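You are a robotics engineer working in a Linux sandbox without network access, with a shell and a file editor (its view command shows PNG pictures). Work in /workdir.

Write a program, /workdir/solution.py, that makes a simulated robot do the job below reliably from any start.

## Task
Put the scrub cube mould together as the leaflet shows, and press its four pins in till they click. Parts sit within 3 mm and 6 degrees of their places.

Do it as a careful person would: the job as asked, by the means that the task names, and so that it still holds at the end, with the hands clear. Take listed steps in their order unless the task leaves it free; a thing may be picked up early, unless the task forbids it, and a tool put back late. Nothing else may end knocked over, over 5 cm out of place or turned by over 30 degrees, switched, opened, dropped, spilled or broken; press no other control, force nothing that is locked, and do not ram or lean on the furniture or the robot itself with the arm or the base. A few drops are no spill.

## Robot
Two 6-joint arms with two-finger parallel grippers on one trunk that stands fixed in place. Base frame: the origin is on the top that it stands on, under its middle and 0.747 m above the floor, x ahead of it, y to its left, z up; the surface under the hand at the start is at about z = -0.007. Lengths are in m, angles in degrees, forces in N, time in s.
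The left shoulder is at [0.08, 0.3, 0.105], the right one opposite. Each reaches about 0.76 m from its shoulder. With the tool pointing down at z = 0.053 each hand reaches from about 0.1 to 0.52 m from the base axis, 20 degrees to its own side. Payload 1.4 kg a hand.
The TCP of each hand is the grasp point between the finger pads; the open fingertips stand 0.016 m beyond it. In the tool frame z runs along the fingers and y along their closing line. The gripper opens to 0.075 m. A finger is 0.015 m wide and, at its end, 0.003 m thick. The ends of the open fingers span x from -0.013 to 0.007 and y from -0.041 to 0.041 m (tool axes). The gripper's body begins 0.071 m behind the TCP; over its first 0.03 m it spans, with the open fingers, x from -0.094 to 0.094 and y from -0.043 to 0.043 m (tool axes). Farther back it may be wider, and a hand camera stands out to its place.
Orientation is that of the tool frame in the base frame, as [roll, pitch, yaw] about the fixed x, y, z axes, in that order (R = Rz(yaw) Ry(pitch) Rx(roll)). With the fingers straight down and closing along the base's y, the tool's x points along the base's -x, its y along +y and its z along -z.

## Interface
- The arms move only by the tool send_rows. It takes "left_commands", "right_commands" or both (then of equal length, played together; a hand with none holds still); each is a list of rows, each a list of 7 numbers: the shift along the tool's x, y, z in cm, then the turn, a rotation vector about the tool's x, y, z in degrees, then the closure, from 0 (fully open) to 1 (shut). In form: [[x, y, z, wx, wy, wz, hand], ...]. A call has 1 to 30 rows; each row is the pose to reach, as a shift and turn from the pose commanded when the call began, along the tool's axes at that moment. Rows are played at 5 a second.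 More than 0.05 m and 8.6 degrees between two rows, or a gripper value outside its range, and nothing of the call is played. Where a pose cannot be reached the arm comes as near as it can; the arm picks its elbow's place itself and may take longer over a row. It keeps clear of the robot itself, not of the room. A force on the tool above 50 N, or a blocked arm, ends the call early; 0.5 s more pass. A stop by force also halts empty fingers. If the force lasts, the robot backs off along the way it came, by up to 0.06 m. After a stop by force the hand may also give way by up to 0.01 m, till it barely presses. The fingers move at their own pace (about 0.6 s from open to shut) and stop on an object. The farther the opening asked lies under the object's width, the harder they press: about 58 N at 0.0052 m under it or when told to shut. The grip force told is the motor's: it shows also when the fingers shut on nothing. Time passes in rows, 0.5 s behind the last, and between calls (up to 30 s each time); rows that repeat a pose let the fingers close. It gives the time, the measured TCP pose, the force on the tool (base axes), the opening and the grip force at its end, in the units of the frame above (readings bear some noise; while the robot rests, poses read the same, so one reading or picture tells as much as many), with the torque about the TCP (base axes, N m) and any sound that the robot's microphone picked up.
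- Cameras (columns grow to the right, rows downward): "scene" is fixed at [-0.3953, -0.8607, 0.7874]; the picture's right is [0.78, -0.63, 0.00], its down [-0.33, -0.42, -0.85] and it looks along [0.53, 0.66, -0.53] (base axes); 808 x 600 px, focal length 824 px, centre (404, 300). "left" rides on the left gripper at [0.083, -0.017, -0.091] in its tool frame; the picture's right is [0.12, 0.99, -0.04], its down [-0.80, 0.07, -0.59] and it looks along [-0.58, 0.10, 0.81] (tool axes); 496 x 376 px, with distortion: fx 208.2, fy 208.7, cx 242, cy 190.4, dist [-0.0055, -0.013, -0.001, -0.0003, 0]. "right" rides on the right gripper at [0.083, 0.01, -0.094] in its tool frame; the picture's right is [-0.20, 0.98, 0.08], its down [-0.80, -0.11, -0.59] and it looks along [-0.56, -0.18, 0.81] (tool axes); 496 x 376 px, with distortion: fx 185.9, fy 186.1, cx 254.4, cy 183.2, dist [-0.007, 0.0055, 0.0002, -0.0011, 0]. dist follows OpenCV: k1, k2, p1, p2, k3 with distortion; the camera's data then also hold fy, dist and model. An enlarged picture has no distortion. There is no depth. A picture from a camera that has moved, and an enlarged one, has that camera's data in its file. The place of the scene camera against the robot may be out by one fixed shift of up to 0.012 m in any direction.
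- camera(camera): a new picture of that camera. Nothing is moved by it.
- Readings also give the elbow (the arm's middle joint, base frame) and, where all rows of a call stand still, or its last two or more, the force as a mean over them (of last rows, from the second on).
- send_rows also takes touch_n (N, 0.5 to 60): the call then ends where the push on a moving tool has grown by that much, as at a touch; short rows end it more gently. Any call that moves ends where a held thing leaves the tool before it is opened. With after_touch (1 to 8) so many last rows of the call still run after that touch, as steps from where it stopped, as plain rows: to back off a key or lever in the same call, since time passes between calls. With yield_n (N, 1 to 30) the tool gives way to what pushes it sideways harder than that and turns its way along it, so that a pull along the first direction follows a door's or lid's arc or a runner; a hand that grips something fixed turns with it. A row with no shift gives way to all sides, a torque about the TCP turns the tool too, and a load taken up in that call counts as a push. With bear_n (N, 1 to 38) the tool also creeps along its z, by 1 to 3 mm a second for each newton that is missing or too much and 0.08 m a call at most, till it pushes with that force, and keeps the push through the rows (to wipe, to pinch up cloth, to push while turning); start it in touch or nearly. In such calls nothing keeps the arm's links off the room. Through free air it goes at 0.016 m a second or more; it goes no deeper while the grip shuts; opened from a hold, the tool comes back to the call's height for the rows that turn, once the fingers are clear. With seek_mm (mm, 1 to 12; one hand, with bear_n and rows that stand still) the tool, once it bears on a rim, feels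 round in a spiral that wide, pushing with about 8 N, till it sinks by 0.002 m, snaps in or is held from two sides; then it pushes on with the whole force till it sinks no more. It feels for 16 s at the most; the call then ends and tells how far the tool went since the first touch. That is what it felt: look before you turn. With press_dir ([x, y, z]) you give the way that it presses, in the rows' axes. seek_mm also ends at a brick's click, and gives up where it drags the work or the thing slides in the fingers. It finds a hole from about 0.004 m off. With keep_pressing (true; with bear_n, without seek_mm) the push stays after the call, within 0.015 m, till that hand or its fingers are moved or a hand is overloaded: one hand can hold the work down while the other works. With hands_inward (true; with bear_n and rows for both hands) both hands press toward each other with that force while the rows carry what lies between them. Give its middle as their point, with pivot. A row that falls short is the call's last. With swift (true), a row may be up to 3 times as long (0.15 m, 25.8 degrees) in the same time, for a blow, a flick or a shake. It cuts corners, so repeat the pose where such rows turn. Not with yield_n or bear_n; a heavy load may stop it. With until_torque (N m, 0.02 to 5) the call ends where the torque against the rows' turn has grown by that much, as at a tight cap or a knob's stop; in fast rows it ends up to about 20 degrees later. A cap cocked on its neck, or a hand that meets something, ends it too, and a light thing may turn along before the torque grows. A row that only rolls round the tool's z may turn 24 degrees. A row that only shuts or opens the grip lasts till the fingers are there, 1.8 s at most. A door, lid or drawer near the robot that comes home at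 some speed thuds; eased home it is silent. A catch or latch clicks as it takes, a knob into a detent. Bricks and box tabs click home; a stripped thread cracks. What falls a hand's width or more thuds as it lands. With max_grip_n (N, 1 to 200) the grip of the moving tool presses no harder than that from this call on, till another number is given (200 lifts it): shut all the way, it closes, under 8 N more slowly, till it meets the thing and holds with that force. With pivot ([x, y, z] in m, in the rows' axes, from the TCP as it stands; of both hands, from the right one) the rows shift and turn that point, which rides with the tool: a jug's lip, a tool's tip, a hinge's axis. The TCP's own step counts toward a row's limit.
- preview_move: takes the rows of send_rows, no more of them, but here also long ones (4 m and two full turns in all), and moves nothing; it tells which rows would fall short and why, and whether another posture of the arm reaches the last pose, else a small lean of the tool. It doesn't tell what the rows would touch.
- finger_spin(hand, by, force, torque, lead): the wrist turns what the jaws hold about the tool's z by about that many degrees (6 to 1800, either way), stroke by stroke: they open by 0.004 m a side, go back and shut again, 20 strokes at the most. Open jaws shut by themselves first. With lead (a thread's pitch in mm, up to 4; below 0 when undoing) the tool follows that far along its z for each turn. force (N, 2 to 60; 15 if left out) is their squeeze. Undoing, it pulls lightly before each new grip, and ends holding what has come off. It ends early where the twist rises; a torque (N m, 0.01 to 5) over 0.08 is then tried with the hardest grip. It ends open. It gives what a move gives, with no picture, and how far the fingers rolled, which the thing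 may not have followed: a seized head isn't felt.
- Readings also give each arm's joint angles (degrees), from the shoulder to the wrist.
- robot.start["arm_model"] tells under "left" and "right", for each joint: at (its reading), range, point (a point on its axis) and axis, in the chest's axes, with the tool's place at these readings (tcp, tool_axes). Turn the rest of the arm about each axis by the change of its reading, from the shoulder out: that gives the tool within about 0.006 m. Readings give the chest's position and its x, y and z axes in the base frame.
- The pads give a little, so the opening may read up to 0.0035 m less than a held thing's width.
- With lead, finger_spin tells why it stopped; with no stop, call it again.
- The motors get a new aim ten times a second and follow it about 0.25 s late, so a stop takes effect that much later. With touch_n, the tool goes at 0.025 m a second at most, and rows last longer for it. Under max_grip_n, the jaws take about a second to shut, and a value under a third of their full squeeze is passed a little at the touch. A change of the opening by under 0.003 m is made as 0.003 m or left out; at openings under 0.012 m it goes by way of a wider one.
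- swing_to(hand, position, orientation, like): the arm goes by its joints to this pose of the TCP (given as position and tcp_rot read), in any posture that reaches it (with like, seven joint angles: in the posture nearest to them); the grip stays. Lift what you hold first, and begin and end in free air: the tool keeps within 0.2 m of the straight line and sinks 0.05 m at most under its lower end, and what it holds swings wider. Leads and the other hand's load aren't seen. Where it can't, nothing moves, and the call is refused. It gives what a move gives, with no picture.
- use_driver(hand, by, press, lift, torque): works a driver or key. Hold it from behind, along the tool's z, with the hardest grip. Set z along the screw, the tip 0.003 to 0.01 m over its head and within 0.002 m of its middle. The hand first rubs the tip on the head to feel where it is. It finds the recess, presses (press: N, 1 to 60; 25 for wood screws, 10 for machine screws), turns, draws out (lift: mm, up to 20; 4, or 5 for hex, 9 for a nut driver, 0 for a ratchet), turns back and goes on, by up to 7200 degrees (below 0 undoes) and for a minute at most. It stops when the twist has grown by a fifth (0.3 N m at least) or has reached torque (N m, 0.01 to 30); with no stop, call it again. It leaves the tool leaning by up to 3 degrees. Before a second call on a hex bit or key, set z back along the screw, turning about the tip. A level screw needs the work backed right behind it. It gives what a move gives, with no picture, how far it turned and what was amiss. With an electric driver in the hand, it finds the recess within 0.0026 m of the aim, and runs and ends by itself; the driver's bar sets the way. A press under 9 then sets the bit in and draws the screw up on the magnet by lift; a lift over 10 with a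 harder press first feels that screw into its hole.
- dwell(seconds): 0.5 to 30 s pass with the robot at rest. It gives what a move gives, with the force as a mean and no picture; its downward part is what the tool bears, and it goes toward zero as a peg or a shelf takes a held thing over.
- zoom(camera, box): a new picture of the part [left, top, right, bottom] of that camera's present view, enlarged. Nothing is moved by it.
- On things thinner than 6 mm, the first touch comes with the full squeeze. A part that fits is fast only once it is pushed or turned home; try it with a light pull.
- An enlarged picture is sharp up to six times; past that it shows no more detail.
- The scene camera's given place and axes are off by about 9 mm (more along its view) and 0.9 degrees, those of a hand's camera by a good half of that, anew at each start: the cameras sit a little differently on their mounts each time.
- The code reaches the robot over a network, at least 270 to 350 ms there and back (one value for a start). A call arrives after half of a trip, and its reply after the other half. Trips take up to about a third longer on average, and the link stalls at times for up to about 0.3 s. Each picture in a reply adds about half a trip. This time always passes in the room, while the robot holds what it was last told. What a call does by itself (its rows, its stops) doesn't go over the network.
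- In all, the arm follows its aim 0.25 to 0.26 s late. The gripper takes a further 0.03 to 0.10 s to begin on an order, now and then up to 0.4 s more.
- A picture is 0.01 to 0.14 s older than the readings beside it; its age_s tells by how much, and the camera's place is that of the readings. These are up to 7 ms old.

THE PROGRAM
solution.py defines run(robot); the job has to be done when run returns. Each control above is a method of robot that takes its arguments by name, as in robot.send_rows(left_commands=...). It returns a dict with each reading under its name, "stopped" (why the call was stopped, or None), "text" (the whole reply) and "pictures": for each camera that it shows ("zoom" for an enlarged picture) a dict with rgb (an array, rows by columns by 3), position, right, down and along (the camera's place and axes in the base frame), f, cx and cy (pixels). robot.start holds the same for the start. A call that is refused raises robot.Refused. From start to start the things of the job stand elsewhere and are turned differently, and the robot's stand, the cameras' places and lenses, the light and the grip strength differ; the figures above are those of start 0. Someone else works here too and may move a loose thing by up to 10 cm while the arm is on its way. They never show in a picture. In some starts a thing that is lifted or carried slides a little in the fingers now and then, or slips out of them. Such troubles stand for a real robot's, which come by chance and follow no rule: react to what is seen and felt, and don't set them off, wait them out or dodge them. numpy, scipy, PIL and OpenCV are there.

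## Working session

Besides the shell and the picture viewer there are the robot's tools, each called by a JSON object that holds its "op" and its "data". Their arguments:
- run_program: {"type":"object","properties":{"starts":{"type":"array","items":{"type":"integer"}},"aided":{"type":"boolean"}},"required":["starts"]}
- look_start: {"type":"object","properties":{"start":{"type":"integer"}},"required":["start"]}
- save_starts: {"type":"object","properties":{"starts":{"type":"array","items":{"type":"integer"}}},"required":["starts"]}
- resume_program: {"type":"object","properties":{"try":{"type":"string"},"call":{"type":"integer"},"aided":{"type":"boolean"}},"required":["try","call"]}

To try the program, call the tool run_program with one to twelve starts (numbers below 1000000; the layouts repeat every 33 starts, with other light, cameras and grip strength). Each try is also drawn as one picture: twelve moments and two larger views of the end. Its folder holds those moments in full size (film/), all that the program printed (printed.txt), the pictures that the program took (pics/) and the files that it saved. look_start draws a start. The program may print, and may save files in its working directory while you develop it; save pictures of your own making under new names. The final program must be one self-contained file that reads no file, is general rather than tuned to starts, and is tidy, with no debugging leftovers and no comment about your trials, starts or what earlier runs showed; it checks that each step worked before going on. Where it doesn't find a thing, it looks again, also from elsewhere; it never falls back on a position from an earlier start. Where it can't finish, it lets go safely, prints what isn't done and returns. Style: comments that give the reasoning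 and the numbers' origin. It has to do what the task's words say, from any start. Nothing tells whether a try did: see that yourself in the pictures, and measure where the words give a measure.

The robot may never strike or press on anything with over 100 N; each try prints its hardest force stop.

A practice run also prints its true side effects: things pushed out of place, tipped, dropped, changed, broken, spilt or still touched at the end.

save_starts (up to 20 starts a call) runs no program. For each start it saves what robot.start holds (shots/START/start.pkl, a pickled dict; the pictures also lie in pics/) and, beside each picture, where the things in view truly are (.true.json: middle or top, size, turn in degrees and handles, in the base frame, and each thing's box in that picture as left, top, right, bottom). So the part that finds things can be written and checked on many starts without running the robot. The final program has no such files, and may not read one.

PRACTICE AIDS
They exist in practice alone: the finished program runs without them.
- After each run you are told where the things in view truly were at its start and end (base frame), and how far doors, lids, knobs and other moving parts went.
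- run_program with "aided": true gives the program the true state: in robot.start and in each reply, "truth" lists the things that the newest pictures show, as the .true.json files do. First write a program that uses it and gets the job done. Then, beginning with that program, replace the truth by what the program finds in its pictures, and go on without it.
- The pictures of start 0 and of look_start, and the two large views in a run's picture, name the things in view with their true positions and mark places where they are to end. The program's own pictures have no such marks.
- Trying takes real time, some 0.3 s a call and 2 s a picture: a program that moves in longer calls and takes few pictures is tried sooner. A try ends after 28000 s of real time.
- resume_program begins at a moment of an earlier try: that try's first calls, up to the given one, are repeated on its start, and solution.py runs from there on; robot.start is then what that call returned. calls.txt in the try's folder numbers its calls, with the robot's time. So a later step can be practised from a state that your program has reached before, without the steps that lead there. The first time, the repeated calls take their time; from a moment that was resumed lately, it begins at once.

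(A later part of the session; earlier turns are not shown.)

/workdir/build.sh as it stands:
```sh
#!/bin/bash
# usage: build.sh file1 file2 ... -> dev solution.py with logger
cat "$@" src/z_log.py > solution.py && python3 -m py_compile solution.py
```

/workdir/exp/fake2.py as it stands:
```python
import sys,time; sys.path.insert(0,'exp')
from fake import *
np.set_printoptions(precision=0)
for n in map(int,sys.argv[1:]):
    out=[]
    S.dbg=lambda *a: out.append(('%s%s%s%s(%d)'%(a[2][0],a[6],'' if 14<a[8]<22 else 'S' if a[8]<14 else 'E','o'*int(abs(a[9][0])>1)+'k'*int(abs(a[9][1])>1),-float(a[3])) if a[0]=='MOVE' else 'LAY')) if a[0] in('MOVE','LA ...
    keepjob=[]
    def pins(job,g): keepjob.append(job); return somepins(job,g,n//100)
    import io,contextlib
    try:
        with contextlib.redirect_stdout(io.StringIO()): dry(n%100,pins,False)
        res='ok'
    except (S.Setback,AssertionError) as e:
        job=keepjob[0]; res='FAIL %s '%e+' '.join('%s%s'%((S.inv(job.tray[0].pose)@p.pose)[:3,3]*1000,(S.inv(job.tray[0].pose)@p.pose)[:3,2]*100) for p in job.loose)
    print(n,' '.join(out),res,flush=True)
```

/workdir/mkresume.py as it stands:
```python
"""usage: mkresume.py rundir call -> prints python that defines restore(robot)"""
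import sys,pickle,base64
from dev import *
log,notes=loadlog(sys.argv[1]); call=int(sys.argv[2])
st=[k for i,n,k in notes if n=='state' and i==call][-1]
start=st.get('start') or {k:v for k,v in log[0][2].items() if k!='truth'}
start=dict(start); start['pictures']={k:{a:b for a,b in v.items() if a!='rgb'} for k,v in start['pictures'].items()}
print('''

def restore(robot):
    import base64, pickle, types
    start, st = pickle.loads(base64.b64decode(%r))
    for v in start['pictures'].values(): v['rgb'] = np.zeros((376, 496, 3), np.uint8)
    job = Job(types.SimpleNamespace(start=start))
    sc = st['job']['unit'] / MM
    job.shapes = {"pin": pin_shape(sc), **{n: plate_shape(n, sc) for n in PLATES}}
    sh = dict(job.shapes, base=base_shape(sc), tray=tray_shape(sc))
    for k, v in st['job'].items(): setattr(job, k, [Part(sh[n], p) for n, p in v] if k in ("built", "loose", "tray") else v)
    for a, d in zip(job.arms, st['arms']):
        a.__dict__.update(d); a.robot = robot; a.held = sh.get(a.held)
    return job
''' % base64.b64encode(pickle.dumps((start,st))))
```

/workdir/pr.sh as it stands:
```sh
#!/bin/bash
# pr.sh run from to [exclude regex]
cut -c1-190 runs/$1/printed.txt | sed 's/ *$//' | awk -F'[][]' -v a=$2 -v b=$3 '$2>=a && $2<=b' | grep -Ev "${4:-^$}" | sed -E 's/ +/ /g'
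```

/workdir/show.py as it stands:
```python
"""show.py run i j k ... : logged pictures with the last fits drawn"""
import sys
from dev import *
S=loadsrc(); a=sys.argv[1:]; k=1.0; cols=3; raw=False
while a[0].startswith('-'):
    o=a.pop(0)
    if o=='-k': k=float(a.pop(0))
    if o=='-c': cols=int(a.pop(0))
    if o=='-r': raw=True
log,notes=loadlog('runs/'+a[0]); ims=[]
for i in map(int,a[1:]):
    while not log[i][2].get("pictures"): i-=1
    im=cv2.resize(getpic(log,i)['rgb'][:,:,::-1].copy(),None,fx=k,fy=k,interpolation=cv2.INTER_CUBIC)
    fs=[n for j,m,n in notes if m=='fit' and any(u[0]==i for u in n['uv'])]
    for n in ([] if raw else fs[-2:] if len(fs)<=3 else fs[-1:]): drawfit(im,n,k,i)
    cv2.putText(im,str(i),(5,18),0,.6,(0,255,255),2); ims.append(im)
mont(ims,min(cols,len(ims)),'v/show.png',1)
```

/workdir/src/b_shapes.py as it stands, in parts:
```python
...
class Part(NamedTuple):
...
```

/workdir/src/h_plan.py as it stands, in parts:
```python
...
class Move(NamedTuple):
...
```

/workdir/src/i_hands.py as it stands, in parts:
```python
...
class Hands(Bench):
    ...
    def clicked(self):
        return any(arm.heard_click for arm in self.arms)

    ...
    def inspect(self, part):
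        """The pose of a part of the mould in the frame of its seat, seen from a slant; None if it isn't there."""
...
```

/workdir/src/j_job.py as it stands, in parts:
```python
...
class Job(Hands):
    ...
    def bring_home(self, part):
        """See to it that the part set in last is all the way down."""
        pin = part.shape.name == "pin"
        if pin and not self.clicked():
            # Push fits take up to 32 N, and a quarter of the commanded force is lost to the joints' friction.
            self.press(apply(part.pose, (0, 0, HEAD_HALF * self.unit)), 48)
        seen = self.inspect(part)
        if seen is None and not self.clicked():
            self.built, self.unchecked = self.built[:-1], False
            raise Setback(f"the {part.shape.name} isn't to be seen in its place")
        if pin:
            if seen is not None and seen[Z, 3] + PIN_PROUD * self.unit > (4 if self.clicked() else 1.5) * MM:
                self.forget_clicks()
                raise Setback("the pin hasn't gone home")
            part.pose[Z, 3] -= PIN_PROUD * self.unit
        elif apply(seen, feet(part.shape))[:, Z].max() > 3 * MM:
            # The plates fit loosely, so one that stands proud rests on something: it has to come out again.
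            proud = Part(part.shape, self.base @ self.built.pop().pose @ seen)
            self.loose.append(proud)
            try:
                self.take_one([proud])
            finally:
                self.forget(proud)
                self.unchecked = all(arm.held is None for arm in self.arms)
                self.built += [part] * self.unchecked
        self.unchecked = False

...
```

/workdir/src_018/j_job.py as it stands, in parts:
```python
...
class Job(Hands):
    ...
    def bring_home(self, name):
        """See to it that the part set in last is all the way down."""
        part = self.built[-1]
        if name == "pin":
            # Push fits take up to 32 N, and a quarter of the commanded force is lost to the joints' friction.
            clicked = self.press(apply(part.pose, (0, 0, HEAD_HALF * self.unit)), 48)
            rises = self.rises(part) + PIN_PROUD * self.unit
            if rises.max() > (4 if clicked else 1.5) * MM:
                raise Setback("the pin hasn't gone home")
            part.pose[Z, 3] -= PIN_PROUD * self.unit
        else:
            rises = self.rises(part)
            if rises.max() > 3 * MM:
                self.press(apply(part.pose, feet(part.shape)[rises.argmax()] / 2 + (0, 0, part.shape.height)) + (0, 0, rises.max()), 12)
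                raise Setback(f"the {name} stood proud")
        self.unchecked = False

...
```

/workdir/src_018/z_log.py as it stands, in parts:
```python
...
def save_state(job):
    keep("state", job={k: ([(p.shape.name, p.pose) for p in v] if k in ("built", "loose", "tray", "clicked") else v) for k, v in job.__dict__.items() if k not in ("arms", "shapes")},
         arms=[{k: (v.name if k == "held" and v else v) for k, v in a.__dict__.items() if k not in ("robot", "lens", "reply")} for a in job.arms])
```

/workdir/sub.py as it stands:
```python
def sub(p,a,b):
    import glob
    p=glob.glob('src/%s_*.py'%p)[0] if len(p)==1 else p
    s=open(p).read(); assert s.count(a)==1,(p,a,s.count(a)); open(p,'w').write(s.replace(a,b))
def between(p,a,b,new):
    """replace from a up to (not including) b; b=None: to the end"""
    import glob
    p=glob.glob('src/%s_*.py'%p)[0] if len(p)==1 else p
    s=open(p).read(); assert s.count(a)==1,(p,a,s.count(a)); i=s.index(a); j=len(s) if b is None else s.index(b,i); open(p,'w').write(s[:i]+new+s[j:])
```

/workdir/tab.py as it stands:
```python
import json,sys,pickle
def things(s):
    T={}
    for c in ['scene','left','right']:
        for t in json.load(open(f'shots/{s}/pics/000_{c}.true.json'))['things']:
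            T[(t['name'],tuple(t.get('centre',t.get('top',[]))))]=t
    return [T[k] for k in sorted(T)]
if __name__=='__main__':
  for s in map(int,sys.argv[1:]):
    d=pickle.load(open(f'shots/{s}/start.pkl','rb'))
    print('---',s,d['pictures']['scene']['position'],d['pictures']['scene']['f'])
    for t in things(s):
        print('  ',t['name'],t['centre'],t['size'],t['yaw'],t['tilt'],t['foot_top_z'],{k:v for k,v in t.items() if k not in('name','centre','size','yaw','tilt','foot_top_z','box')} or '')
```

```bash
cd /workdir && grep -h "MOVE" runs/018_start{2,4}/printed.txt | sed -E 's/ +/ /g' | cut -c1-80 | grep -E "end|cross"; cat exp/p1.py | head -40; cat par.sh
```

```text
[221] MOVE end wall right -2.1 [ 373.62 -195.29 -3.09] lean 30 w 10 [0. 0.] [-85
[255] MOVE end wall right -1.1 [ 323.71 -194.7 -2.84] lean 20 w 10 [0. 0.] [85.7
[292] MOVE cross divider right -1.0 [ 234.03 -190.64 -3.18] lean 20 w 4 [0. 0.] 
[320] MOVE cross divider right -1.1 [ 295.27 -195. -2.89] lean 20 w 4 [0. 0.] [-
[349] MOVE cross divider right -1.1 [ 188.55 -190.94 -3.19] lean 20 w 4 [0. 0.] 
[183] MOVE end wall left -4.1 [ 339.67 -184.89 -2.94] lean 30 w 10 [0. 0.] [-85.
[212] MOVE end wall right -1.0 [ 389.39 -184.93 -3.63] lean 20 w 10 [0. 0.] [85.
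[241] MOVE cross divider left -1.1 [ 204.87 -183.74 -3.58] lean 20 w 4 [0. 0.] [
[269] MOVE cross divider right -1.0 [ 249.51 -185.18 -3.15] lean 20 w 4 [0. 0.] 
[303] MOVE cross divider right -1.0 [ 292.56 -184.91 -2.95] lean 20 w 4 [0. 0.] 
import sys,time; sys.path.insert(0,'.')
from dev import *
from tab import things
S=loadsrc(); DEG=S.DEG
class RB:
    def __init__(s,n): s.start=pickle.load(open(f'shots/{n}/start.pkl','rb'))
def world(n,cls=None):
    T=things(n); job=(cls or S.Bench)(RB(n))
    job.n=n; g=lambda k:[t for t in T if t['name']==k]
    tr=g('mould side tray')[0]; sc=g('side wall')[0]['size'][0]/.1968
    job.unit=sc/1000; job.table=tr['foot_top_z'][0]
    b=g('mould base'); xy,yaw=(b[0]['centre'][:2],b[0]['yaw']) if b else ((.305,tr['centre'][1]-.254),-92)
    job.base=S.shift(*xy,job.table+.018*sc)@S.turn(2,yaw*DEG)
    job.shapes={"pin":S.pin_shape(sc),**{k:S.plate_shape(k,sc) for k in S.PLATES}}
    job.built=[S.Part(S.base_shape(sc),np.eye(4))]
    job.loose=[S.Part(job.shapes[k],S.shift(*t['centre'][:2],t['foot_top_z'][0])@S.turn(2,t['yaw']*DEG)) for k in S.PLATES for t in g(k)]
    job.tray=[S.Part(S.tray_shape(sc),S.shift(*tr['centre'][:2],job.table)@S.turn(2,tr['yaw']*DEG))]
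    return job,g
def seats(job,name):
    if name=='pin': return list(S.shift(*(S.grid((-1,1),(-1,1)).T*S.HOLE*job.unit).T,(26+8)*job.unit))
    thick=S.PLATES[name][2]>5
    if S.PLATES[name][4]: return [S.shift(0,y*job.unit,-10*job.unit) for y,w in S.GROOVES if (w>8)==thick]
    return [S.shift(x=x*job.unit)@S.turn(2,90*DEG) for x,w in S.UP_NOTCHES if (w>8)==thick]
if __name__=='__main__':
  for n in map(int,sys.argv[1:]):
    job,g=world(n); out=[]; t0=time.time()
    for name in S.PLATES:
        ss=seats(job,name); sh=job.shapes[name]; G=S.grips_for(sh)
        while ss:
            per=[]
            picks={a.hand:[(S.easiest(a,sh,[p.pose],G,job.boxes(a,p))[0],p) for p in job.loose if p.shape is sh] for a in job.arms}
            for k,s in enumerate(ss):
                opts=[]
                for a in job.arms:
                    pl,_=S.easiest(a,sh,[job.base@s],G,job.boxes(a))
                    for pk,p in picks[a.hand]:
                        t=G.merits+pl+pk; opts.append((t.max(),a.hand,p,t.argmax(),k))
                per.append(max(opts,key=lambda o:o[0]))
            m,h,p,gi,k=min(per,key=lambda o:o[0])
            out.append('%s%s%.0f'%(name[0],h[0].upper(),m)); job.forget(p); job.built.append(S.Part(sh,ss.pop(k)))
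#!/bin/bash
# par.sh script args... : two at a time
s=$1; shift; export OMP_NUM_THREADS=1; printf '%s\n' "$@" | xargs -P2 -n1 python3 $s 2>&1
```

```bash
cd /workdir && python3 - <<'EOF'
from sub import *
sub('j','''        seen = self.inspect(part)
        if seen is None and not self.clicked():
''','''        seen, clicked = self.inspect(part), pin and self.clicked()
        if seen is None and not clicked:
''')
sub('j','(4 if self.clicked() else 1.5)','(4 if clicked else 1.5)')
EOF
./build.sh src/[a-y]_*.py; (nice ./par.sh exp/fake2.py $(seq 0 32) > /tmp/fake2.txt 2>&1 &) ; sleep 420; sort -n /tmp/fake2.txt | cut -c1-200
```

```text
0 r20(1) l10(0) l0(0) l0(0) ok
1 l30(1) l75S(14) LAY l58(8) l75o(40) LAY l58(6) ok
2 l20(1) l58(5) l90(4) LAY l58(5) l90E(22) LAY l58(4) ok
3 r20(1) l62(13) l90E(11) LAY l62(6) l105Sk(17) LAY l58(4) ok
4 l20(1) l0(0) l90(5) LAY l58(6) l90E(13) LAY l62(5) ok
5 l20(1) l62(15) l66(18) l75o(29) LAY l58(4) ok
6 r20(1) l66(12) l105(15) LAY l58(8) l90o(16) LAY l58(6) ok
7 l10(0) l0(0) l90(9) LAY l58(6) l90S(10) LAY l58(5) ok
8 l10(0) l0(0) l62(12) ok
9 l10(0) l0(0) l90(13) LAY l58(4) ok
10 l10(0) l0(0) l90So(21) LAY l58(6) ok
11 l20(1) l0(0) l0(0) l90(6) LAY l58(5) ok
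12 r20(1) l10(0) l62(19) l90S(11) LAY l58(6) ok
13 r20(1) l58(8) l90S(12) LAY l58(6) l90E(12) LAY l58(5) ok
14 l10(0) l62(9) l90(8) LAY l46(9) l90(13) LAY l58(4) ok
15 l20(1) l0(0) l46(15) ok
16 l20(1) l0(0) l0(0) l90S(12) LAY l58(6) ok
17 l20(1) l10(0) l0(0) l90(6) LAY l58(6) ok
18 l20(1) l90(5) LAY l58(6) l90E(16) LAY l62(19) FAIL no arm can take a pin from where it is [  18. -131.   16.][33. 87. 36.]
19 l30(1) l10(0) l50(6) l90(16) LAY l58(7) ok
20 l20(1) l0(0) l66(16) l90So(51) LAY l58(6) ok
21 r20(1) l10(0) l58(8) l90S(14) LAY l58(5) ok
22 l30(1) l10(0) l58(7) ok
```

{"op": "run_program", "data": {"starts": [1,2,4,6,10,13,20,27,3,5,14,18], "aided": true}}

```text
start 1: the program ran to its end; ended at 210 s after 70 calls; force stops 0; side effects: mould side0 is still touched; picture: runs/019_start1/film.png
truly, at the start (base frame, m): side wall middle [0.347, 0.263, 0.023], turned -96.0 degrees; side wall middle [0.387, 0.259, 0.023], turned 84.0 degrees; long divider middle [0.267, 0.272, 0.023], turned -96.0 degrees; long divider middle [0.307, 0.267, 0.023], turned -96.0 degrees; end wall middle [0.304, -0.226, 0.019], turned 79.0 degrees; end wall middle [0.348, -0.235, 0.018], turned 79.0 degrees; cross divider middle [0.185, -0.203, 0.018], turned 79.0 degrees; cross divider middle [0.224, -0.211, 0.018], turned 79.0 degrees; cross divider middle [0.264, -0.219, 0.018], turned -101.0 degrees; locking pin middle [0.209, 0.327, 0.013], turned -53.0 degrees; locking pin middle [0.176, 0.265, 0.005], turned -175.0 degrees; locking pin middle [0.215, 0.207, 0.029], turned -96.0 degrees; mould side tray middle [0.304, 0.268, 0.011], turned -96.0 degrees; mould end tray middle [0.268, -0.219, 0.006], turned -101.0 degrees; card pack middle [0.582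, -0.296, 0.012], turned -107.0 degrees; ribbon reel middle [0.6, -0.432, 0.01], turned -45.0 degrees
truly, at the end (base frame, m): side wall middle [0.346, 0.264, 0.07], turned -96.0 degrees; side wall middle [0.387, 0.259, 0.023], turned 84.0 degrees; long divider middle [0.267, 0.272, 0.023], turned -96.0 degrees; long divider middle [0.307, 0.267, 0.023], turned -96.0 degrees; end wall middle [0.304, -0.226, 0.019], turned 79.0 degrees; end wall middle [0.348, -0.235, 0.018], turned 79.0 degrees; cross divider middle [0.224, -0.211, 0.018], turned 79.0 degrees; cross divider middle [0.264, -0.219, 0.018], turned -101.0 degrees; locking pin middle [0.21, 0.406, 0.005], turned 111.0 degrees; locking pin middle [0.209, 0.327, 0.013], turned -47.0 degrees; locking pin middle [0.176, 0.265, 0.005], turned -175.0 degrees; locking pin middle [0.215, 0.207, 0.029], turned -96.0 degrees; mould side tray middle [0.304, 0.268, 0.011], turned -96.0 degrees; mould base middle [0.265, 0.015, 0.005], turned -96.0 degrees; cube mould leaflet middle [0.56, 0.002, 0.13], turned -93.0 degrees; mailer bundle middle [0.652, 0.385, 0.072], turned -95.0 degrees

start 2: the program ran to its end; ended at 167 s after 59 calls; force stops 0; side effects: mould side1 is still touched; picture: runs/019_start2/film.png
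truly, at the start (base frame, m): side wall middle [0.343, 0.307, 0.024], turned -91.0 degrees; side wall middle [0.387, 0.307, 0.024], turned 89.0 degrees; long divider middle [0.255, 0.309, 0.024], turned -91.0 degrees; long divider middle [0.299, 0.308, 0.024], turned -91.0 degrees; end wall middle [0.322, -0.192, 0.019], turned 89.0 degrees; end wall middle [0.371, -0.193, 0.019], turned 89.0 degrees; cross divider middle [0.189, -0.19, 0.019], turned 89.0 degrees; cross divider middle [0.233, -0.19, 0.019], turned 89.0 degrees; cross divider middle [0.294, -0.195, 0.019], turned 87.0 degrees; locking pin middle [0.211, 0.517, 0.005], turned -90.0 degrees; locking pin middle [0.303, 0.533, 0.005], turned -92.0 degrees; locking pin middle [0.229, 0.285, 0.01], turned 171.0 degrees; locking pin middle [0.204, 0.233, 0.031], turned -91.0 degrees; mould side tray middle [0.296, 0.308, 0.01], turned -91.0 degrees; mould end tray middle [0.281, -0.191, 0.005], turned -91.0 degrees; ribbon reel middle [0.587, -0.379, 0.01], turned -66.0 degrees
truly, at the end (base frame, m): side wall middle [0.343, 0.307, 0.024], turned -91.0 degrees; side wall middle [0.384, 0.306, 0.069], turned 89.0 degrees; long divider middle [0.255, 0.309, 0.024], turned -91.0 degrees; long divider middle [0.299, 0.308, 0.024], turned -91.0 degrees; end wall middle [0.322, -0.192, 0.019], turned 89.0 degrees; end wall middle [0.371, -0.193, 0.019], turned 89.0 degrees; cross divider middle [0.189, -0.19, 0.019], turned 89.0 degrees; cross divider middle [0.233, -0.19, 0.019], turned 89.0 degrees; cross divider middle [0.294, -0.195, 0.019], turned 87.0 degrees; locking pin middle [0.303, 0.533, 0.005], turned -92.0 degrees; locking pin middle [0.229, 0.285, 0.01], turned 171.0 degrees; locking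 pin middle [0.204, 0.233, 0.031], turned -91.0 degrees; mould side tray middle [0.296, 0.308, 0.01], turned -91.0 degrees; mailer bundle middle [0.583, 0.426, 0.019], turned -63.0 degrees; mould base middle [0.279, 0.053, 0.005], turned -91.0 degrees; cube mould leaflet middle [0.555, 0.039, 0.128], turned -89.0 degrees

start 4: the program ran to its end; ended at 167 s after 61 calls; force stops 0; side effects: mould side1 is still touched; picture: runs/019_start4/film.png
truly, at the start (base frame, m): side wall middle [0.377, 0.325, 0.025], turned -95.0 degrees; side wall middle [0.42, 0.322, 0.025], turned 85.0 degrees; long divider middle [0.29, 0.332, 0.025], turned -95.0 degrees; long divider middle [0.333, 0.329, 0.025], turned -95.0 degrees; end wall middle [0.338, -0.186, 0.02], turned 89.0 degrees; end wall middle [0.387, -0.186, 0.02], turned 89.0 degrees; cross divider middle [0.206, -0.184, 0.02], turned 89.0 degrees; cross divider middle [0.25, -0.185, 0.02], turned 89.0 degrees; cross divider middle [0.293, -0.185, 0.02], turned 89.0 degrees; locking pin middle [0.268, 0.359, 0.011], turned 175.0 degrees; locking pin middle [0.275, 0.466, 0.009], turned 42.0 degrees; locking pin middle [0.224, 0.33, 0.032], turned 56.0 degrees; locking pin middle [0.235, 0.26, 0.032], turned -95.0 degrees; mould side tray middle [0.33, 0.329, 0.012], turned -95.0 degrees; mould end tray middle [0.297, -0.185, 0.007], turned -91.0 degrees; card pack middle [0.601, -0.253, 0.014], turned -75.0 degrees
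truly, at the end (base frame, m): side wall middle [0.377, 0.325, 0.025], turned -95.0 degrees; side wall middle [0.419, 0.322, 0.071], turned 85.0 degrees; long divider middle [0.29, 0.332, 0.025], turned -95.0 degrees; long divider middle [0.333, 0.329, 0.025], turned -95.0 degrees; cross divider middle [0.206, -0.184, 0.02], turned 89.0 degrees; cross divider middle [0.25, -0.185, 0.02], turned 89.0 degrees; cross divider middle [0.293, -0.185, 0.02], turned 89.0 degrees; locking pin middle [0.268, 0.359, 0.011], turned 175.0 degrees; locking pin middle [0.275, 0.466, 0.009], turned 42.0 degrees; locking pin middle [0.223, 0.33, 0.032], turned 56.0 degrees; locking pin middle [0.235, 0.26, 0.032], turned -95.0 degrees; mould side tray middle [0.33, 0.329, 0.012], turned -95.0 degrees; mailer bundle middle [0.667, 0.438, 0.021], turned -99.0 degrees; mould base middle [0.298, 0.076, 0.006], turned -95.0 degrees; cube mould leaflet middle [0.574, 0.051, 0.13], turned -97.0 degrees

start 6: the program ran to its end; ended at 160 s after 58 calls; force stops 0; side effects: mould side1 is still touched; picture: runs/019_start6/film.png
truly, at the start (base frame, m): side wall middle [0.297, 0.242, 0.02], turned -85.0 degrees; side wall middle [0.337, 0.246, 0.02], turned 95.0 degrees; long divider middle [0.217, 0.235, 0.02], turned -85.0 degrees; long divider middle [0.257, 0.239, 0.02], turned -85.0 degrees; end wall middle [0.342, -0.276, 0.015], turned 95.0 degrees; end wall middle [0.387, -0.272, 0.015], turned 95.0 degrees; cross divider middle [0.221, -0.288, 0.015], turned 95.0 degrees; cross divider middle [0.261, -0.284, 0.015], turned 95.0 degrees; cross divider middle [0.301, -0.28, 0.015], turned 95.0 degrees; locking pin middle [0.194, 0.231, 0.007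], turned 8.0 degrees; locking pin middle [0.138, 0.344, 0.006], turned 119.0 degrees; locking pin middle [0.135, 0.213, 0.006], turned -131.0 degrees; locking pin middle [0.178, 0.161, 0.026], turned -85.0 degrees; mould end tray middle [0.305, -0.28, 0.003], turned -85.0 degrees; mould side tray middle [0.254, 0.239, 0.007], turned -85.0 degrees; mailer bundle middle [0.572, 0.413, 0.017], turned -83.0 degrees
truly, at the end (base frame, m): side wall middle [0.297, 0.242, 0.02], turned -85.0 degrees; side wall middle [0.336, 0.246, 0.065], turned 95.0 degrees; long divider middle [0.217, 0.235, 0.02], turned -85.0 degrees; long divider middle [0.257, 0.239, 0.02], turned -85.0 degrees; end wall middle [0.342, -0.276, 0.015], turned 95.0 degrees; end wall middle [0.387, -0.272, 0.015], turned 95.0 degrees; cross divider middle [0.221, -0.288, 0.015], turned 95.0 degrees; cross divider middle [0.261, -0.284, 0.015], turned 95.0 degrees; cross divider middle [0.301, -0.28, 0.015], turned 95.0 degrees; locking pin middle [0.194, 0.231, 0.007], turned 8.0 degrees; locking pin middle [0.138, 0.344, 0.006], turned 119.0 degrees; locking pin middle [0.135, 0.213, 0.006], turned -131.0 degrees; locking pin middle [0.178, 0.161, 0.026], turned -85.0 degrees; mould side tray middle [0.254, 0.239, 0.007], turned -85.0 degrees; mould base middle [0.265, -0.017, 0.002], turned -85.0 degrees; mailer bundle middle [0.572, 0.413, 0.017], turned -83.0 degrees

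start 10: the program ran to its end; ended at 180 s after 65 calls; force stops 0; side effects: mould side0 is still touched; picture: runs/019_start10/film.png
truly, at the start (base frame, m): side wall middle [0.356, 0.382, 0.019], turned -90.0 degrees; side wall middle [0.398, 0.382, 0.019], turned 90.0 degrees; long divider middle [0.271, 0.382, 0.019], turned -90.0 degrees; long divider middle [0.313, 0.382, 0.019], turned -90.0 degrees; end wall middle [0.355, -0.133, 0.014], turned 81.0 degrees; end wall middle [0.402, -0.141, 0.014], turned 81.0 degrees; cross divider middle [0.228, -0.112, 0.014], turned 81.0 degrees; cross divider middle [0.27, -0.119, 0.014], turned 81.0 degrees; cross divider middle [0.312, -0.126, 0.014], turned 81.0 degrees; locking pin middle [0.246, 0.403, 0.021], turned 70.0 degrees; locking pin middle [0.203, 0.365, 0.008], turned 0.0 degrees; locking pin middle [0.223, 0.308, 0.025], turned -90.0 degrees; mould side tray middle [0.31, 0.382, 0.005], turned -90.0 degrees; ribbon reel middle [0.591, -0.289, 0.005], turned -103.0 degrees; mould end tray middle [0.316, -0.126, 0.0], turned -99.0 degrees; mould base middle [0.298, 0.127, 0.0], turned -90.0 degrees
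truly, at the end (base frame, m): side wall middle [0.355, 0.383, 0.063], turned -90.0 degrees; side wall middle [0.398, 0.382, 0.019], turned 90.0 degrees; long divider middle [0.271, 0.382, 0.019], turned -90.0 degrees; long divider middle [0.313, 0.382, 0.019], turned -90.0 degrees; end wall middle [0.355, -0.133, 0.014], turned 81.0 degrees; end wall middle [0.402, -0.141, 0.014], turned 81.0 degrees; cross divider middle [0.228, -0.112, 0.014], turned 81.0 degrees; cross divider middle [0.27, -0.119, 0.014], turned 81.0 degrees; cross divider middle [0.312, -0.126, 0.014], turned 81.0 degrees; locking pin middle [0.204, 0.48, 0.008], turned -36.0 degrees; locking pin middle [0.246, 0.403, 0.021], turned 70.0 degrees; locking pin middle [0.203, 0.365, 0.008], turned 0.0 degrees; locking pin middle [0.223, 0.308, 0.025], turned -90.0 degrees; mould side tray middle [0.31, 0.382, 0.005], turned -90.0 degrees; mould base middle [0.298, 0.127, 0.0], turned -90.0 degrees; mailer bundle middle [0.628, 0.533, 0.012], turned -86.0 degrees

start 13: the program ran to its end; ended at 151 s after 55 calls; force stops 0; side effects: mould side0 is still touched; picture: runs/019_start13/film.png
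truly, at the start (base frame, m): side wall middle [0.309, 0.258, 0.022], turned -84.0 degrees; side wall middle [0.349, 0.262, 0.022], turned 96.0 degrees; long divider middle [0.228, 0.25, 0.022], turned -84.0 degrees; long divider middle [0.269, 0.254, 0.022], turned -84.0 degrees; end wall middle [0.372, -0.291, 0.017], turned 88.0 degrees; end wall middle [0.417, -0.293, 0.017], turned 88.0 degrees; cross divider middle [0.25, -0.286, 0.017], turned 88.0 degrees; cross divider middle [0.308, -0.279, 0.017], turned -93.0 degrees; cross divider middle [0.331, -0.289, 0.017], turned 88.0 degrees; locking pin middle [0.17, 0.371, 0.004], turned 90.0 degrees; locking pin middle [0.224, 0.374, 0.004], turned 16.0 degrees; locking pin middle [0.137, 0.226, 0.004], turned -100.0 degrees; locking pin middle [0.191, 0.175, 0.028], turned -84.0 degrees; mould end tray middle [0.335, -0.289, 0.005], turned -92.0 degrees; mould side tray middle [0.266, 0.253, 0.009], turned -84.0 degrees; mailer bundle middle [0.564, 0.419, 0.019], turned -80.0 degrees
truly, at the end (base frame, m): side wall middle [0.308, 0.258, 0.069], turned -85.0 degrees; side wall middle [0.349, 0.262, 0.022], turned 96.0 degrees; long divider middle [0.229, 0.25, 0.022], turned -84.0 degrees; long divider middle [0.269, 0.254, 0.022], turned -84.0 degrees; end wall middle [0.372, -0.291, 0.017], turned 88.0 degrees; end wall middle [0.417, -0.293, 0.017], turned 88.0 degrees; cross divider middle [0.25, -0.286, 0.017], turned 88.0 degrees; cross divider middle [0.308, -0.279, 0.017], turned -93.0 degrees; cross divider middle [0.331, -0.289, 0.017], turned 88.0 degrees; locking pin middle [0.137, 0.226, 0.004], turned -100.0 degrees; locking pin middle [0.191, 0.175, 0.028], turned -84.0 degrees; mould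 side tray middle [0.266, 0.253, 0.009], turned -84.0 degrees; mould base middle [0.279, -0.002, 0.004], turned -84.0 degrees; mailer bundle middle [0.564, 0.419, 0.019], turned -80.0 degrees; cube mould leaflet middle [0.583, 0.009, 0.128], turned -87.0 degrees; mould end tray middle [0.335, -0.289, 0.005], turned -92.0 degrees

start 20: the program ran to its end; ended at 339 s after 123 calls; force stops 0; side effects: mould side0 is still touched; picture: runs/019_start20/film.png
truly, at the start (base frame, m): side wall middle [0.322, 0.294, 0.021], turned -84.0 degrees; side wall middle [0.366, 0.299, 0.021], turned 96.0 degrees; long divider middle [0.235, 0.285, 0.021], turned -84.0 degrees; long divider middle [0.279, 0.289, 0.021], turned -84.0 degrees; end wall middle [0.385, -0.26, 0.016], turned 77.0 degrees; end wall middle [0.433, -0.27, 0.016], turned 77.0 degrees; cross divider middle [0.256, -0.231, 0.016], turned 77.0 degrees; cross divider middle [0.299, -0.24, 0.016], turned 77.0 degrees; cross divider middle [0.342, -0.25, 0.016], turned 77.0 degrees; locking pin middle [0.201, 0.383, 0.007], turned -95.0 degrees; locking pin middle [0.164, 0.298, 0.01], turned 9.0 degrees; locking pin middle [0.189, 0.254, 0.028], turned -110.0 degrees; locking pin middle [0.194, 0.204, 0.028], turned -84.0 degrees; mould end tray middle [0.345, -0.251, 0.002], turned -103.0 degrees; mould side tray middle [0.276, 0.289, 0.007], turned -84.0 degrees; mailer bundle middle [0.577, 0.473, 0.073], turned -86.0 degrees
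truly, at the end (base frame, m): side wall middle [0.32, 0.294, 0.068], turned -84.0 degrees; side wall middle [0.366, 0.299, 0.021], turned 96.0 degrees; long divider middle [0.235, 0.285, 0.021], turned -84.0 degrees; long divider middle [0.279, 0.289, 0.021], turned -84.0 degrees; end wall middle [0.385, -0.26, 0.016], turned 77.0 degrees; end wall middle [0.433, -0.27, 0.016], turned 77.0 degrees; cross divider middle [0.256, -0.231, 0.016], turned 77.0 degrees; cross divider middle [0.299, -0.24, 0.016], turned 77.0 degrees; cross divider middle [0.342, -0.25, 0.016], turned 77.0 degrees; locking pin middle [0.201, 0.383, 0.007], turned -93.0 degrees; locking pin middle [0.164, 0.298, 0.01], turned 8.0 degrees; locking pin middle [0.189, 0.254, 0.028], turned -110.0 degrees; locking pin middle [0.194, 0.204, 0.028], turned -84.0 degrees; mould side tray middle [0.276, 0.289, 0.007], turned -84.0 degrees; mould base middle [0.29, 0.034, 0.002], turned -84.0 degrees; mailer bundle middle [0.577, 0.473, 0.073], turned -86.0 degrees

start 27: the program ran to its end; ended at 179 s after 60 calls; force stops 0; side effects: mould side0 is still touched; picture: runs/019_start27/film.png
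truly, at the start (base frame, m): side wall middle [0.359, 0.28, 0.029], turned -95.0 degrees; side wall middle [0.404, 0.276, 0.029], turned 85.0 degrees; long divider middle [0.269, 0.287, 0.029], turned -95.0 degrees; long divider middle [0.314, 0.283, 0.029], turned -95.0 degrees; end wall middle [0.296, -0.243, 0.024], turned 86.0 degrees; end wall middle [0.346, -0.246, 0.024], turned 86.0 degrees; cross divider middle [0.177, -0.239, 0.024], turned 87.0 degrees; cross divider middle [0.205, -0.237, 0.024], turned 86.0 degrees; cross divider middle [0.25, -0.24, 0.024], turned 86.0 degrees; locking pin middle [0.204, 0.365, 0.018], turned 8.0 degrees; locking pin middle [0.239, 0.322, 0.036], turned 178.0 degrees; locking pin middle [0.157, 0.288, 0.009], turned -180.0 degrees; locking pin middle [0.212, 0.213, 0.036], turned -95.0 degrees; mould side tray middle [0.311, 0.284, 0.015], turned -95.0 degrees; mould end tray middle [0.254, -0.24, 0.01], turned -94.0 degrees; card pack middle [0.604, -0.294, 0.016], turned -102.0 degrees
truly, at the end (base frame, m): side wall middle [0.359, 0.279, 0.076], turned -95.0 degrees; side wall middle [0.404, 0.276, 0.029], turned 85.0 degrees; long divider middle [0.269, 0.287, 0.029], turned -95.0 degrees; long divider middle [0.314, 0.283, 0.029], turned -95.0 degrees; end wall middle [0.296, -0.243, 0.024], turned 86.0 degrees; end wall middle [0.346, -0.246, 0.024], turned 86.0 degrees; cross divider middle [0.177, -0.239, 0.024], turned 87.0 degrees; cross divider middle [0.205, -0.237, 0.024], turned 86.0 degrees; cross divider middle [0.25, -0.24, 0.024], turned 86.0 degrees; locking pin middle [0.204, 0.365, 0.018], turned 5.0 degrees; locking pin middle [0.239, 0.322, 0.036], turned 178.0 degrees; locking pin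 middle [0.157, 0.288, 0.009], turned -180.0 degrees; locking pin middle [0.212, 0.213, 0.036], turned -95.0 degrees; mould side tray middle [0.311, 0.284, 0.015], turned -95.0 degrees; mould base middle [0.277, 0.031, 0.009], turned -95.0 degrees; mailer bundle middle [0.605, 0.373, 0.02], turned -82.0 degrees

start 3: the program ran to its end; ended at 169 s after 63 calls; force stops 0; side effects: mould side1 is still touched; picture: runs/019_start3/film.png
truly, at the start (base frame, m): side wall middle [0.305, 0.277, 0.026], turned -84.0 degrees; side wall middle [0.35, 0.281, 0.026], turned 96.0 degrees; long divider middle [0.215, 0.268, 0.026], turned -84.0 degrees; long divider middle [0.26, 0.272, 0.026], turned -84.0 degrees; end wall middle [0.347, -0.229, 0.02], turned 97.0 degrees; end wall middle [0.397, -0.222, 0.02], turned 97.0 degrees; cross divider middle [0.211, -0.247, 0.02], turned 97.0 degrees; cross divider middle [0.256, -0.241, 0.02], turned 97.0 degrees; cross divider middle [0.301, -0.235, 0.02], turned 97.0 degrees; locking pin middle [0.173, 0.401, 0.005], turned 97.0 degrees; locking pin middle [0.209, 0.404, 0.009], turned 161.0 degrees; locking pin middle [0.129, 0.228, 0.01], turned -168.0 degrees; locking pin middle [0.172, 0.184, 0.033], turned -84.0 degrees; mould end tray middle [0.305, -0.234, 0.006], turned -83.0 degrees; mould side tray middle [0.257, 0.272, 0.011], turned -84.0 degrees; mailer bundle middle [0.556, 0.45, 0.017], turned -83.0 degrees
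truly, at the end (base frame, m): side wall middle [0.306, 0.277, 0.026], turned -84.0 degrees; side wall middle [0.348, 0.283, 0.073], turned 96.0 degrees; long divider middle [0.216, 0.268, 0.026], turned -84.0 degrees; long divider middle [0.261, 0.272, 0.026], turned -84.0 degrees; end wall middle [0.397, -0.222, 0.02], turned 97.0 degrees; cross divider middle [0.211, -0.247, 0.02], turned 97.0 degrees; locking pin middle [0.173, 0.401, 0.005], turned 97.0 degrees; locking pin middle [0.21, 0.404, 0.009], turned 161.0 degrees; locking pin middle [0.129, 0.228, 0.01], turned -163.0 degrees; locking pin middle [0.174, 0.184, 0.033], turned -84.0 degrees; mould side tray middle [0.258, 0.272, 0.011], turned -84.0 degrees; mailer bundle middle [0.556, 0.45, 0.017], turned -83.0 degrees; mould base middle [0.271, 0.017, 0.006], turned -84.0 degrees; cube mould leaflet middle [0.571, 0.026, 0.129], turned -85.0 degrees; mould end tray middle [0.305, -0.234, 0.006], turned -83.0 degrees

start 5: the program ran to its end; ended at 308 s after 112 calls; force stops 0; side effects: mould side1 is still touched; picture: runs/019_start5/film.png
truly, at the start (base frame, m): side wall middle [0.391, 0.342, 0.029], turned -96.0 degrees; side wall middle [0.436, 0.338, 0.029], turned 84.0 degrees; long divider middle [0.301, 0.352, 0.029], turned -96.0 degrees; long divider middle [0.346, 0.347, 0.029], turned -96.0 degrees; end wall middle [0.325, -0.222, 0.023], turned 89.0 degrees; end wall middle [0.375, -0.223, 0.023], turned 89.0 degrees; cross divider middle [0.172, -0.213, 0.023], turned 86.0 degrees; cross divider middle [0.219, -0.239, 0.023], turned 85.0 degrees; cross divider middle [0.278, -0.221, 0.023], turned 89.0 degrees; locking pin middle [0.283,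 0.401, 0.014], turned 76.0 degrees; locking pin middle [0.268, 0.51, 0.008], turned 85.0 degrees; locking pin middle [0.175, 0.363, 0.009], turned -28.0 degrees; locking pin middle [0.243, 0.278, 0.035], turned -96.0 degrees; mould side tray middle [0.343, 0.347, 0.014], turned -96.0 degrees; mould end tray middle [0.283, -0.221, 0.009], turned -91.0 degrees; ribbon reel middle [0.57, -0.335, 0.014], turned -136.0 degrees
truly, at the end (base frame, m): side wall middle [0.391, 0.342, 0.029], turned -96.0 degrees; side wall middle [0.435, 0.337, 0.072], turned 84.0 degrees; long divider middle [0.301, 0.352, 0.029], turned -96.0 degrees; long divider middle [0.346, 0.347, 0.029], turned -96.0 degrees; end wall middle [0.325, -0.222, 0.023], turned 89.0 degrees; end wall middle [0.375, -0.223, 0.023], turned 89.0 degrees; cross divider middle [0.172, -0.213, 0.023], turned 86.0 degrees; cross divider middle [0.219, -0.239, 0.023], turned 85.0 degrees; cross divider middle [0.278, -0.221, 0.023], turned 89.0 degrees; locking pin middle [0.283, 0.401, 0.014], turned 5.0 degrees; locking pin middle [0.268, 0.51, 0.008], turned 85.0 degrees; locking pin middle [0.175, 0.363, 0.009], turned -28.0 degrees; locking pin middle [0.243, 0.278, 0.035], turned -96.0 degrees; mould side tray middle [0.343, 0.347, 0.014], turned -96.0 degrees; mailer bundle middle [0.688, 0.458, 0.021], turned -94.0 degrees; mould base middle [0.305, 0.095, 0.009], turned -96.0 degrees

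start 14: the program ran to its end; ended at 252 s after 97 calls; force stops 0; side effects: mould side0 is still touched; picture: runs/019_start14/film.png
truly, at the start (base frame, m): side wall middle [0.341, 0.465, 0.028], turned -87.0 degrees; side wall middle [0.386, 0.468, 0.028], turned 93.0 degrees; long divider middle [0.252, 0.461, 0.028], turned -87.0 degrees; long divider middle [0.296, 0.463, 0.028], turned -87.0 degrees; end wall middle [0.336, -0.094, 0.023], turned 83.0 degrees; end wall middle [0.386, -0.1, 0.023], turned 83.0 degrees; cross divider middle [0.201, -0.078, 0.023], turned 83.0 degrees; cross divider middle [0.259, -0.074, 0.023], turned 86.0 degrees; cross divider middle [0.29, -0.089, 0.023], turned 83.0 degrees; locking pin middle [0.215, 0.563, 0.013], turned -93.0 degrees; locking pin middle [0.16, 0.52, 0.013], turned -40.0 degrees; locking pin middle [0.158, 0.432, 0.008], turned 174.0 degrees; locking pin middle [0.205, 0.38, 0.035], turned -87.0 degrees; mould side tray middle [0.293, 0.463, 0.014], turned -87.0 degrees; mould end tray middle [0.294, -0.089, 0.008], turned -97.0 degrees; twine spool middle [0.684, -0.273, 0.041], turned -87.0 degrees
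truly, at the end (base frame, m): side wall middle [0.341, 0.466, 0.072], turned -87.0 degrees; side wall middle [0.386, 0.468, 0.028], turned 93.0 degrees; long divider middle [0.252, 0.461, 0.028], turned -87.0 degrees; long divider middle [0.296, 0.463, 0.028], turned -87.0 degrees; end wall middle [0.336, -0.094, 0.023], turned 83.0 degrees; end wall middle [0.386, -0.1, 0.023], turned 83.0 degrees; cross divider middle [0.201, -0.078, 0.023], turned 83.0 degrees; cross divider middle [0.259, -0.074, 0.023], turned 86.0 degrees; cross divider middle [0.29, -0.089, 0.023], turned 83.0 degrees; locking pin middle [0.215, 0.563, 0.013], turned -93.0 degrees; locking pin middle [0.16, 0.52, 0.013], turned -40.0 degrees; locking pin middle [0.158, 0.432, 0.008], turned 174.0 degrees; locking pin middle [0.205, 0.38, 0.035], turned -87.0 degrees; mould side tray middle [0.293, 0.463, 0.014], turned -87.0 degrees; mould base middle [0.295, 0.208, 0.008], turned -87.0 degrees; mailer bundle middle [0.598, 0.618, 0.02], turned 97.0 degrees

start 18: the program ran to its end; ended at 178 s after 62 calls; force stops 0; side effects: mould side1 is still touched; picture: runs/019_start18/film.png
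truly, at the start (base frame, m): side wall middle [0.329, 0.293, 0.019], turned -87.0 degrees; side wall middle [0.372, 0.295, 0.019], turned 93.0 degrees; long divider middle [0.243, 0.289, 0.019], turned -87.0 degrees; long divider middle [0.286, 0.291, 0.019], turned -87.0 degrees; end wall middle [0.348, -0.231, 0.014], turned 89.0 degrees; end wall middle [0.396, -0.231, 0.014], turned 89.0 degrees; cross divider middle [0.217, -0.229, 0.014], turned 89.0 degrees; cross divider middle [0.26, -0.229, 0.014], turned -108.0 degrees; cross divider middle [0.303, -0.23, 0.014], turned 89.0 degrees; locking pin middle [0.171, 0.391, 0.005], turned -84.0 degrees; locking pin middle [0.212, 0.411, 0.004], turned 136.0 degrees; locking pin middle [0.144, 0.269, 0.003], turned -174.0 degrees; locking pin middle [0.198, 0.212, 0.025], turned -87.0 degrees; mould end tray middle [0.307, -0.23, 0.0], turned -91.0 degrees; mould side tray middle [0.283, 0.291, 0.005], turned -87.0 degrees; card pack middle [0.618, -0.236, 0.006], turned -95.0 degrees
truly, at the end (base frame, m): side wall middle [0.329, 0.293, 0.019], turned -87.0 degrees; side wall middle [0.372, 0.295, 0.063], turned 93.0 degrees; long divider middle [0.243, 0.289, 0.019], turned -87.0 degrees; long divider middle [0.286, 0.291, 0.019], turned -87.0 degrees; end wall middle [0.348, -0.231, 0.014], turned 89.0 degrees; end wall middle [0.396, -0.231, 0.014], turned 89.0 degrees; cross divider middle [0.217, -0.229, 0.014], turned 89.0 degrees; locking pin middle [0.171, 0.391, 0.005], turned -84.0 degrees; locking pin middle [0.212, 0.411, 0.004], turned 136.0 degrees; locking pin middle [0.143, 0.269, 0.003], turned -172.0 degrees; locking pin middle [0.198, 0.212, 0.025], turned -87.0 degrees; mould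 side tray middle [0.283, 0.291, 0.005], turned -87.0 degrees; mailer bundle middle [0.596, 0.447, 0.012], turned -89.0 degrees; mould base middle [0.282, 0.036, 0.0], turned -87.0 degrees; cube mould leaflet middle [0.568, 0.052, 0.123], turned -97.0 degrees; mould end tray middle [0.307, -0.23, 0.0], turned -91.0 degrees
```

```bash
cd /workdir && grep -A14 CRASH runs/019_start1/printed.txt | tail -7 | cut -c1-160; sort -n /tmp/fake2.txt | tail -10 | cut -c1-150; for d in runs/019*; do echo -n "$d: "; grep -E "calib left|MOVE|SETBACK" $d/printed.txt | awk '{printf "%s%s ",$1,$2}'; echo; done; ./pr.sh 019_start20 30 70 | cut -c1-90 | head -40
```

```text
    save_state(self)
    ~~~~~~~~~~^^^^^^
  File "solution.py", line 1833, in save_state
    keep("state", job={k: ([(p.shape.name, p.pose) for p in v] if k in ("built", "loose", "tray", "clicked") else v) for k, v in job.__dict__.items() if k not i
    ~~~~^^^^^^^^^^^^^^^^^^^^^^^^^^^^^^^^^^^^^^^^^^^^^^^^^^^^^^^^^^^^^^^^^^^^^^^^^^^^^^^^^^^^^^^^^^^^^^^^^^^^^^^^^^^^^^^^^^^^^^^^^^^^^^^^^^^^^^^^^^^^^^^^^^^^^^^^
         arms=[{k: (v.name if k == "held" and v else v) for k, v in a.__dict__.items() if k not in ("robot", "lens", "reply")} for a in job.arms])
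         ^^^^^^^^^^^^^^^^^^^^^^^^^^^^^^^^^^^^^^^^^^^^^^^^^^^^^^^^^^^^^^^^^^^^^^^^^^^^^^^^^^^^^^^^^^^^^^^^^^^^^^^^^^^^^^^^^^^^^^^^^^^^^^^^^^^^^^^^^
23 l20(1) l90(6) LAY l58(6) l90S(10) LAY l58(5) ok
24 l10(0) l0(0) l90(4) LAY l58(5) l90S(9) LAY l58(4) ok
25 l20(1) l10(0) l90(7) LAY l58(7) l90S(13) LAY l58(7) ok
26 l10(0) l0(0) l0(0) l90(9) LAY l58(4) ok
27 l30(1) l10(0) l90(9) LAY l58(6) l90So(42) LAY l58(4) ok
28 l30(1) l10(0) l90S(11) LAY l58(7) l90S(12) LAY l58(5) ok
29 l10(0) l90(8) LAY l58(6) l90E(39) LAY l58(6) ok
30 l10(0) l0(0) l90(5) LAY l58(5) l90(9) LAY l58(5) ok
31 r20(1) l90(6) LAY l58(7) l90(6) LAY l58(6) l75Sk(23) LAY l58(5) ok
32 l10(0) l90(6) LAY l58(7) l90S(10) LAY l58(6) l90(11) LAY l58(5) ok
runs/019_start1: [49]calib [62]MOVE 
runs/019_start10: [46]calib [57]MOVE 
runs/019_start13: [43]calib [47]MOVE 
runs/019_start14: [43]calib [80]SETBACK [89]MOVE 
runs/019_start18: [50]calib [55]MOVE 
runs/019_start2: [49]calib [51]MOVE 
runs/019_start20: [49]calib [100]SETBACK [115]MOVE 
runs/019_start27: [48]calib [53]MOVE 
runs/019_start3: [47]calib [53]MOVE 
runs/019_start4: [46]calib [52]MOVE 
runs/019_start5: [45]calib [92]SETBACK [104]MOVE 
runs/019_start6: [44]calib [51]MOVE 
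[49] tips [-7.09 2.52 -4.79] 0.9972582730088798
[49] calib left [300.47 29.89 6.92] -84.2 scale 1.0279 worst 3.0 [-0. -0.33 -0.39 -2.63 -0
[52] plate side wall [324.29 295.11 -5.37] 96.2 score 1.00 share 0.78
[52] plate side wall [368.08 300.05 -5.67] 96.4 score 0.88 share 0.67
[52] plate long divider [280.15 289.84 -6.24] 96.4 score 0.82 share 0.74
[52] plate long divider [235.99 285.26 -5.87] 96.6 score 0.79 share 0.74
[56] plate side wall [324.29 294.19 -6.01] 96.0 score 0.68 share 0.69
[56] plate side wall [368.67 298.84 -6.25] 96.1 score 0.63 share 0.73
[56] plate long divider [280.52 289.67 -6.01] 96.1 score 0.98 share 0.95
[56] plate long divider [236.13 284.88 -5.97] 96.0 score 0.94 share 0.76
[58] plate side wall [367.91 299.58 -6.48] 96.1 score 0.87 share 0.72
[58] plate side wall [323.89 295.29 -6.58] 96.0 score 0.87 share 0.66
[58] plate side wall [315.51 376.58 -5.76] 96.1 score 0.75 share 0.48
[58] plate side wall [317.82 418.48 -6.13] 90.4 score 0.58 share 0.34
[58] plate side wall [360.67 428.48 -5.68] 90.8 score 0.57 share 0.43
[58] plate long divider [280.15 289.99 -5.69] 96.2 score 0.69 share 0.68
[58] plate long divider [235.18 285.32 -6.6 ] 96.2 score 0.68 share 0.79
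[60] plate side wall [322.96 295.5 -6.27] 96.0 score 0.66 share 0.77
[60] plate side wall [368.75 300.69 -6.33] 97.2 score 0.51 share 0.83
[60] plate long divider [279.84 290.59 -6.07] 96.7 score 0.58 share 0.96
[63] plate side wall [369.08 299.57 -5.89] 95.1 score 0.84 share 0.94
[63] plate side wall [321.38 294.61 -6.13] 97.7 score 0.75 share 0.77
[63] plate side wall [372.89 299.89 -5.98] 92.7 score 0.63 share 0.77
[63] plate side wall [327.13 295.42 -6.4 ] 93.6 score 0.56 share 0.70
```

```bash
cd /workdir && python3 - <<'EOF'
from sub import *
sub('z','''if k not in ("arms", "shapes")},''','''if k not in ("arms", "shapes", "move")},
         move=job.move and (job.move.part.shape.name, job.move.part.pose, job.move.goal),''')
sub('mkresume.py','''    return job
''','''    if st.get('move'): job.move = Move(0, None, Part(sh[st['move'][0]], st['move'][1]), None, None, st['move'][2])
    return job
''')
EOF
ls -la runs/019_start20/log.pkl; python3 show.py -r -k 0.6 -c 4 019_start20 52 56 58 60 63 66 70 115
```

```text
-rw-r--r-- 1 agent agent 5015305 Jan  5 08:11 runs/019_start20/log.pkl
```

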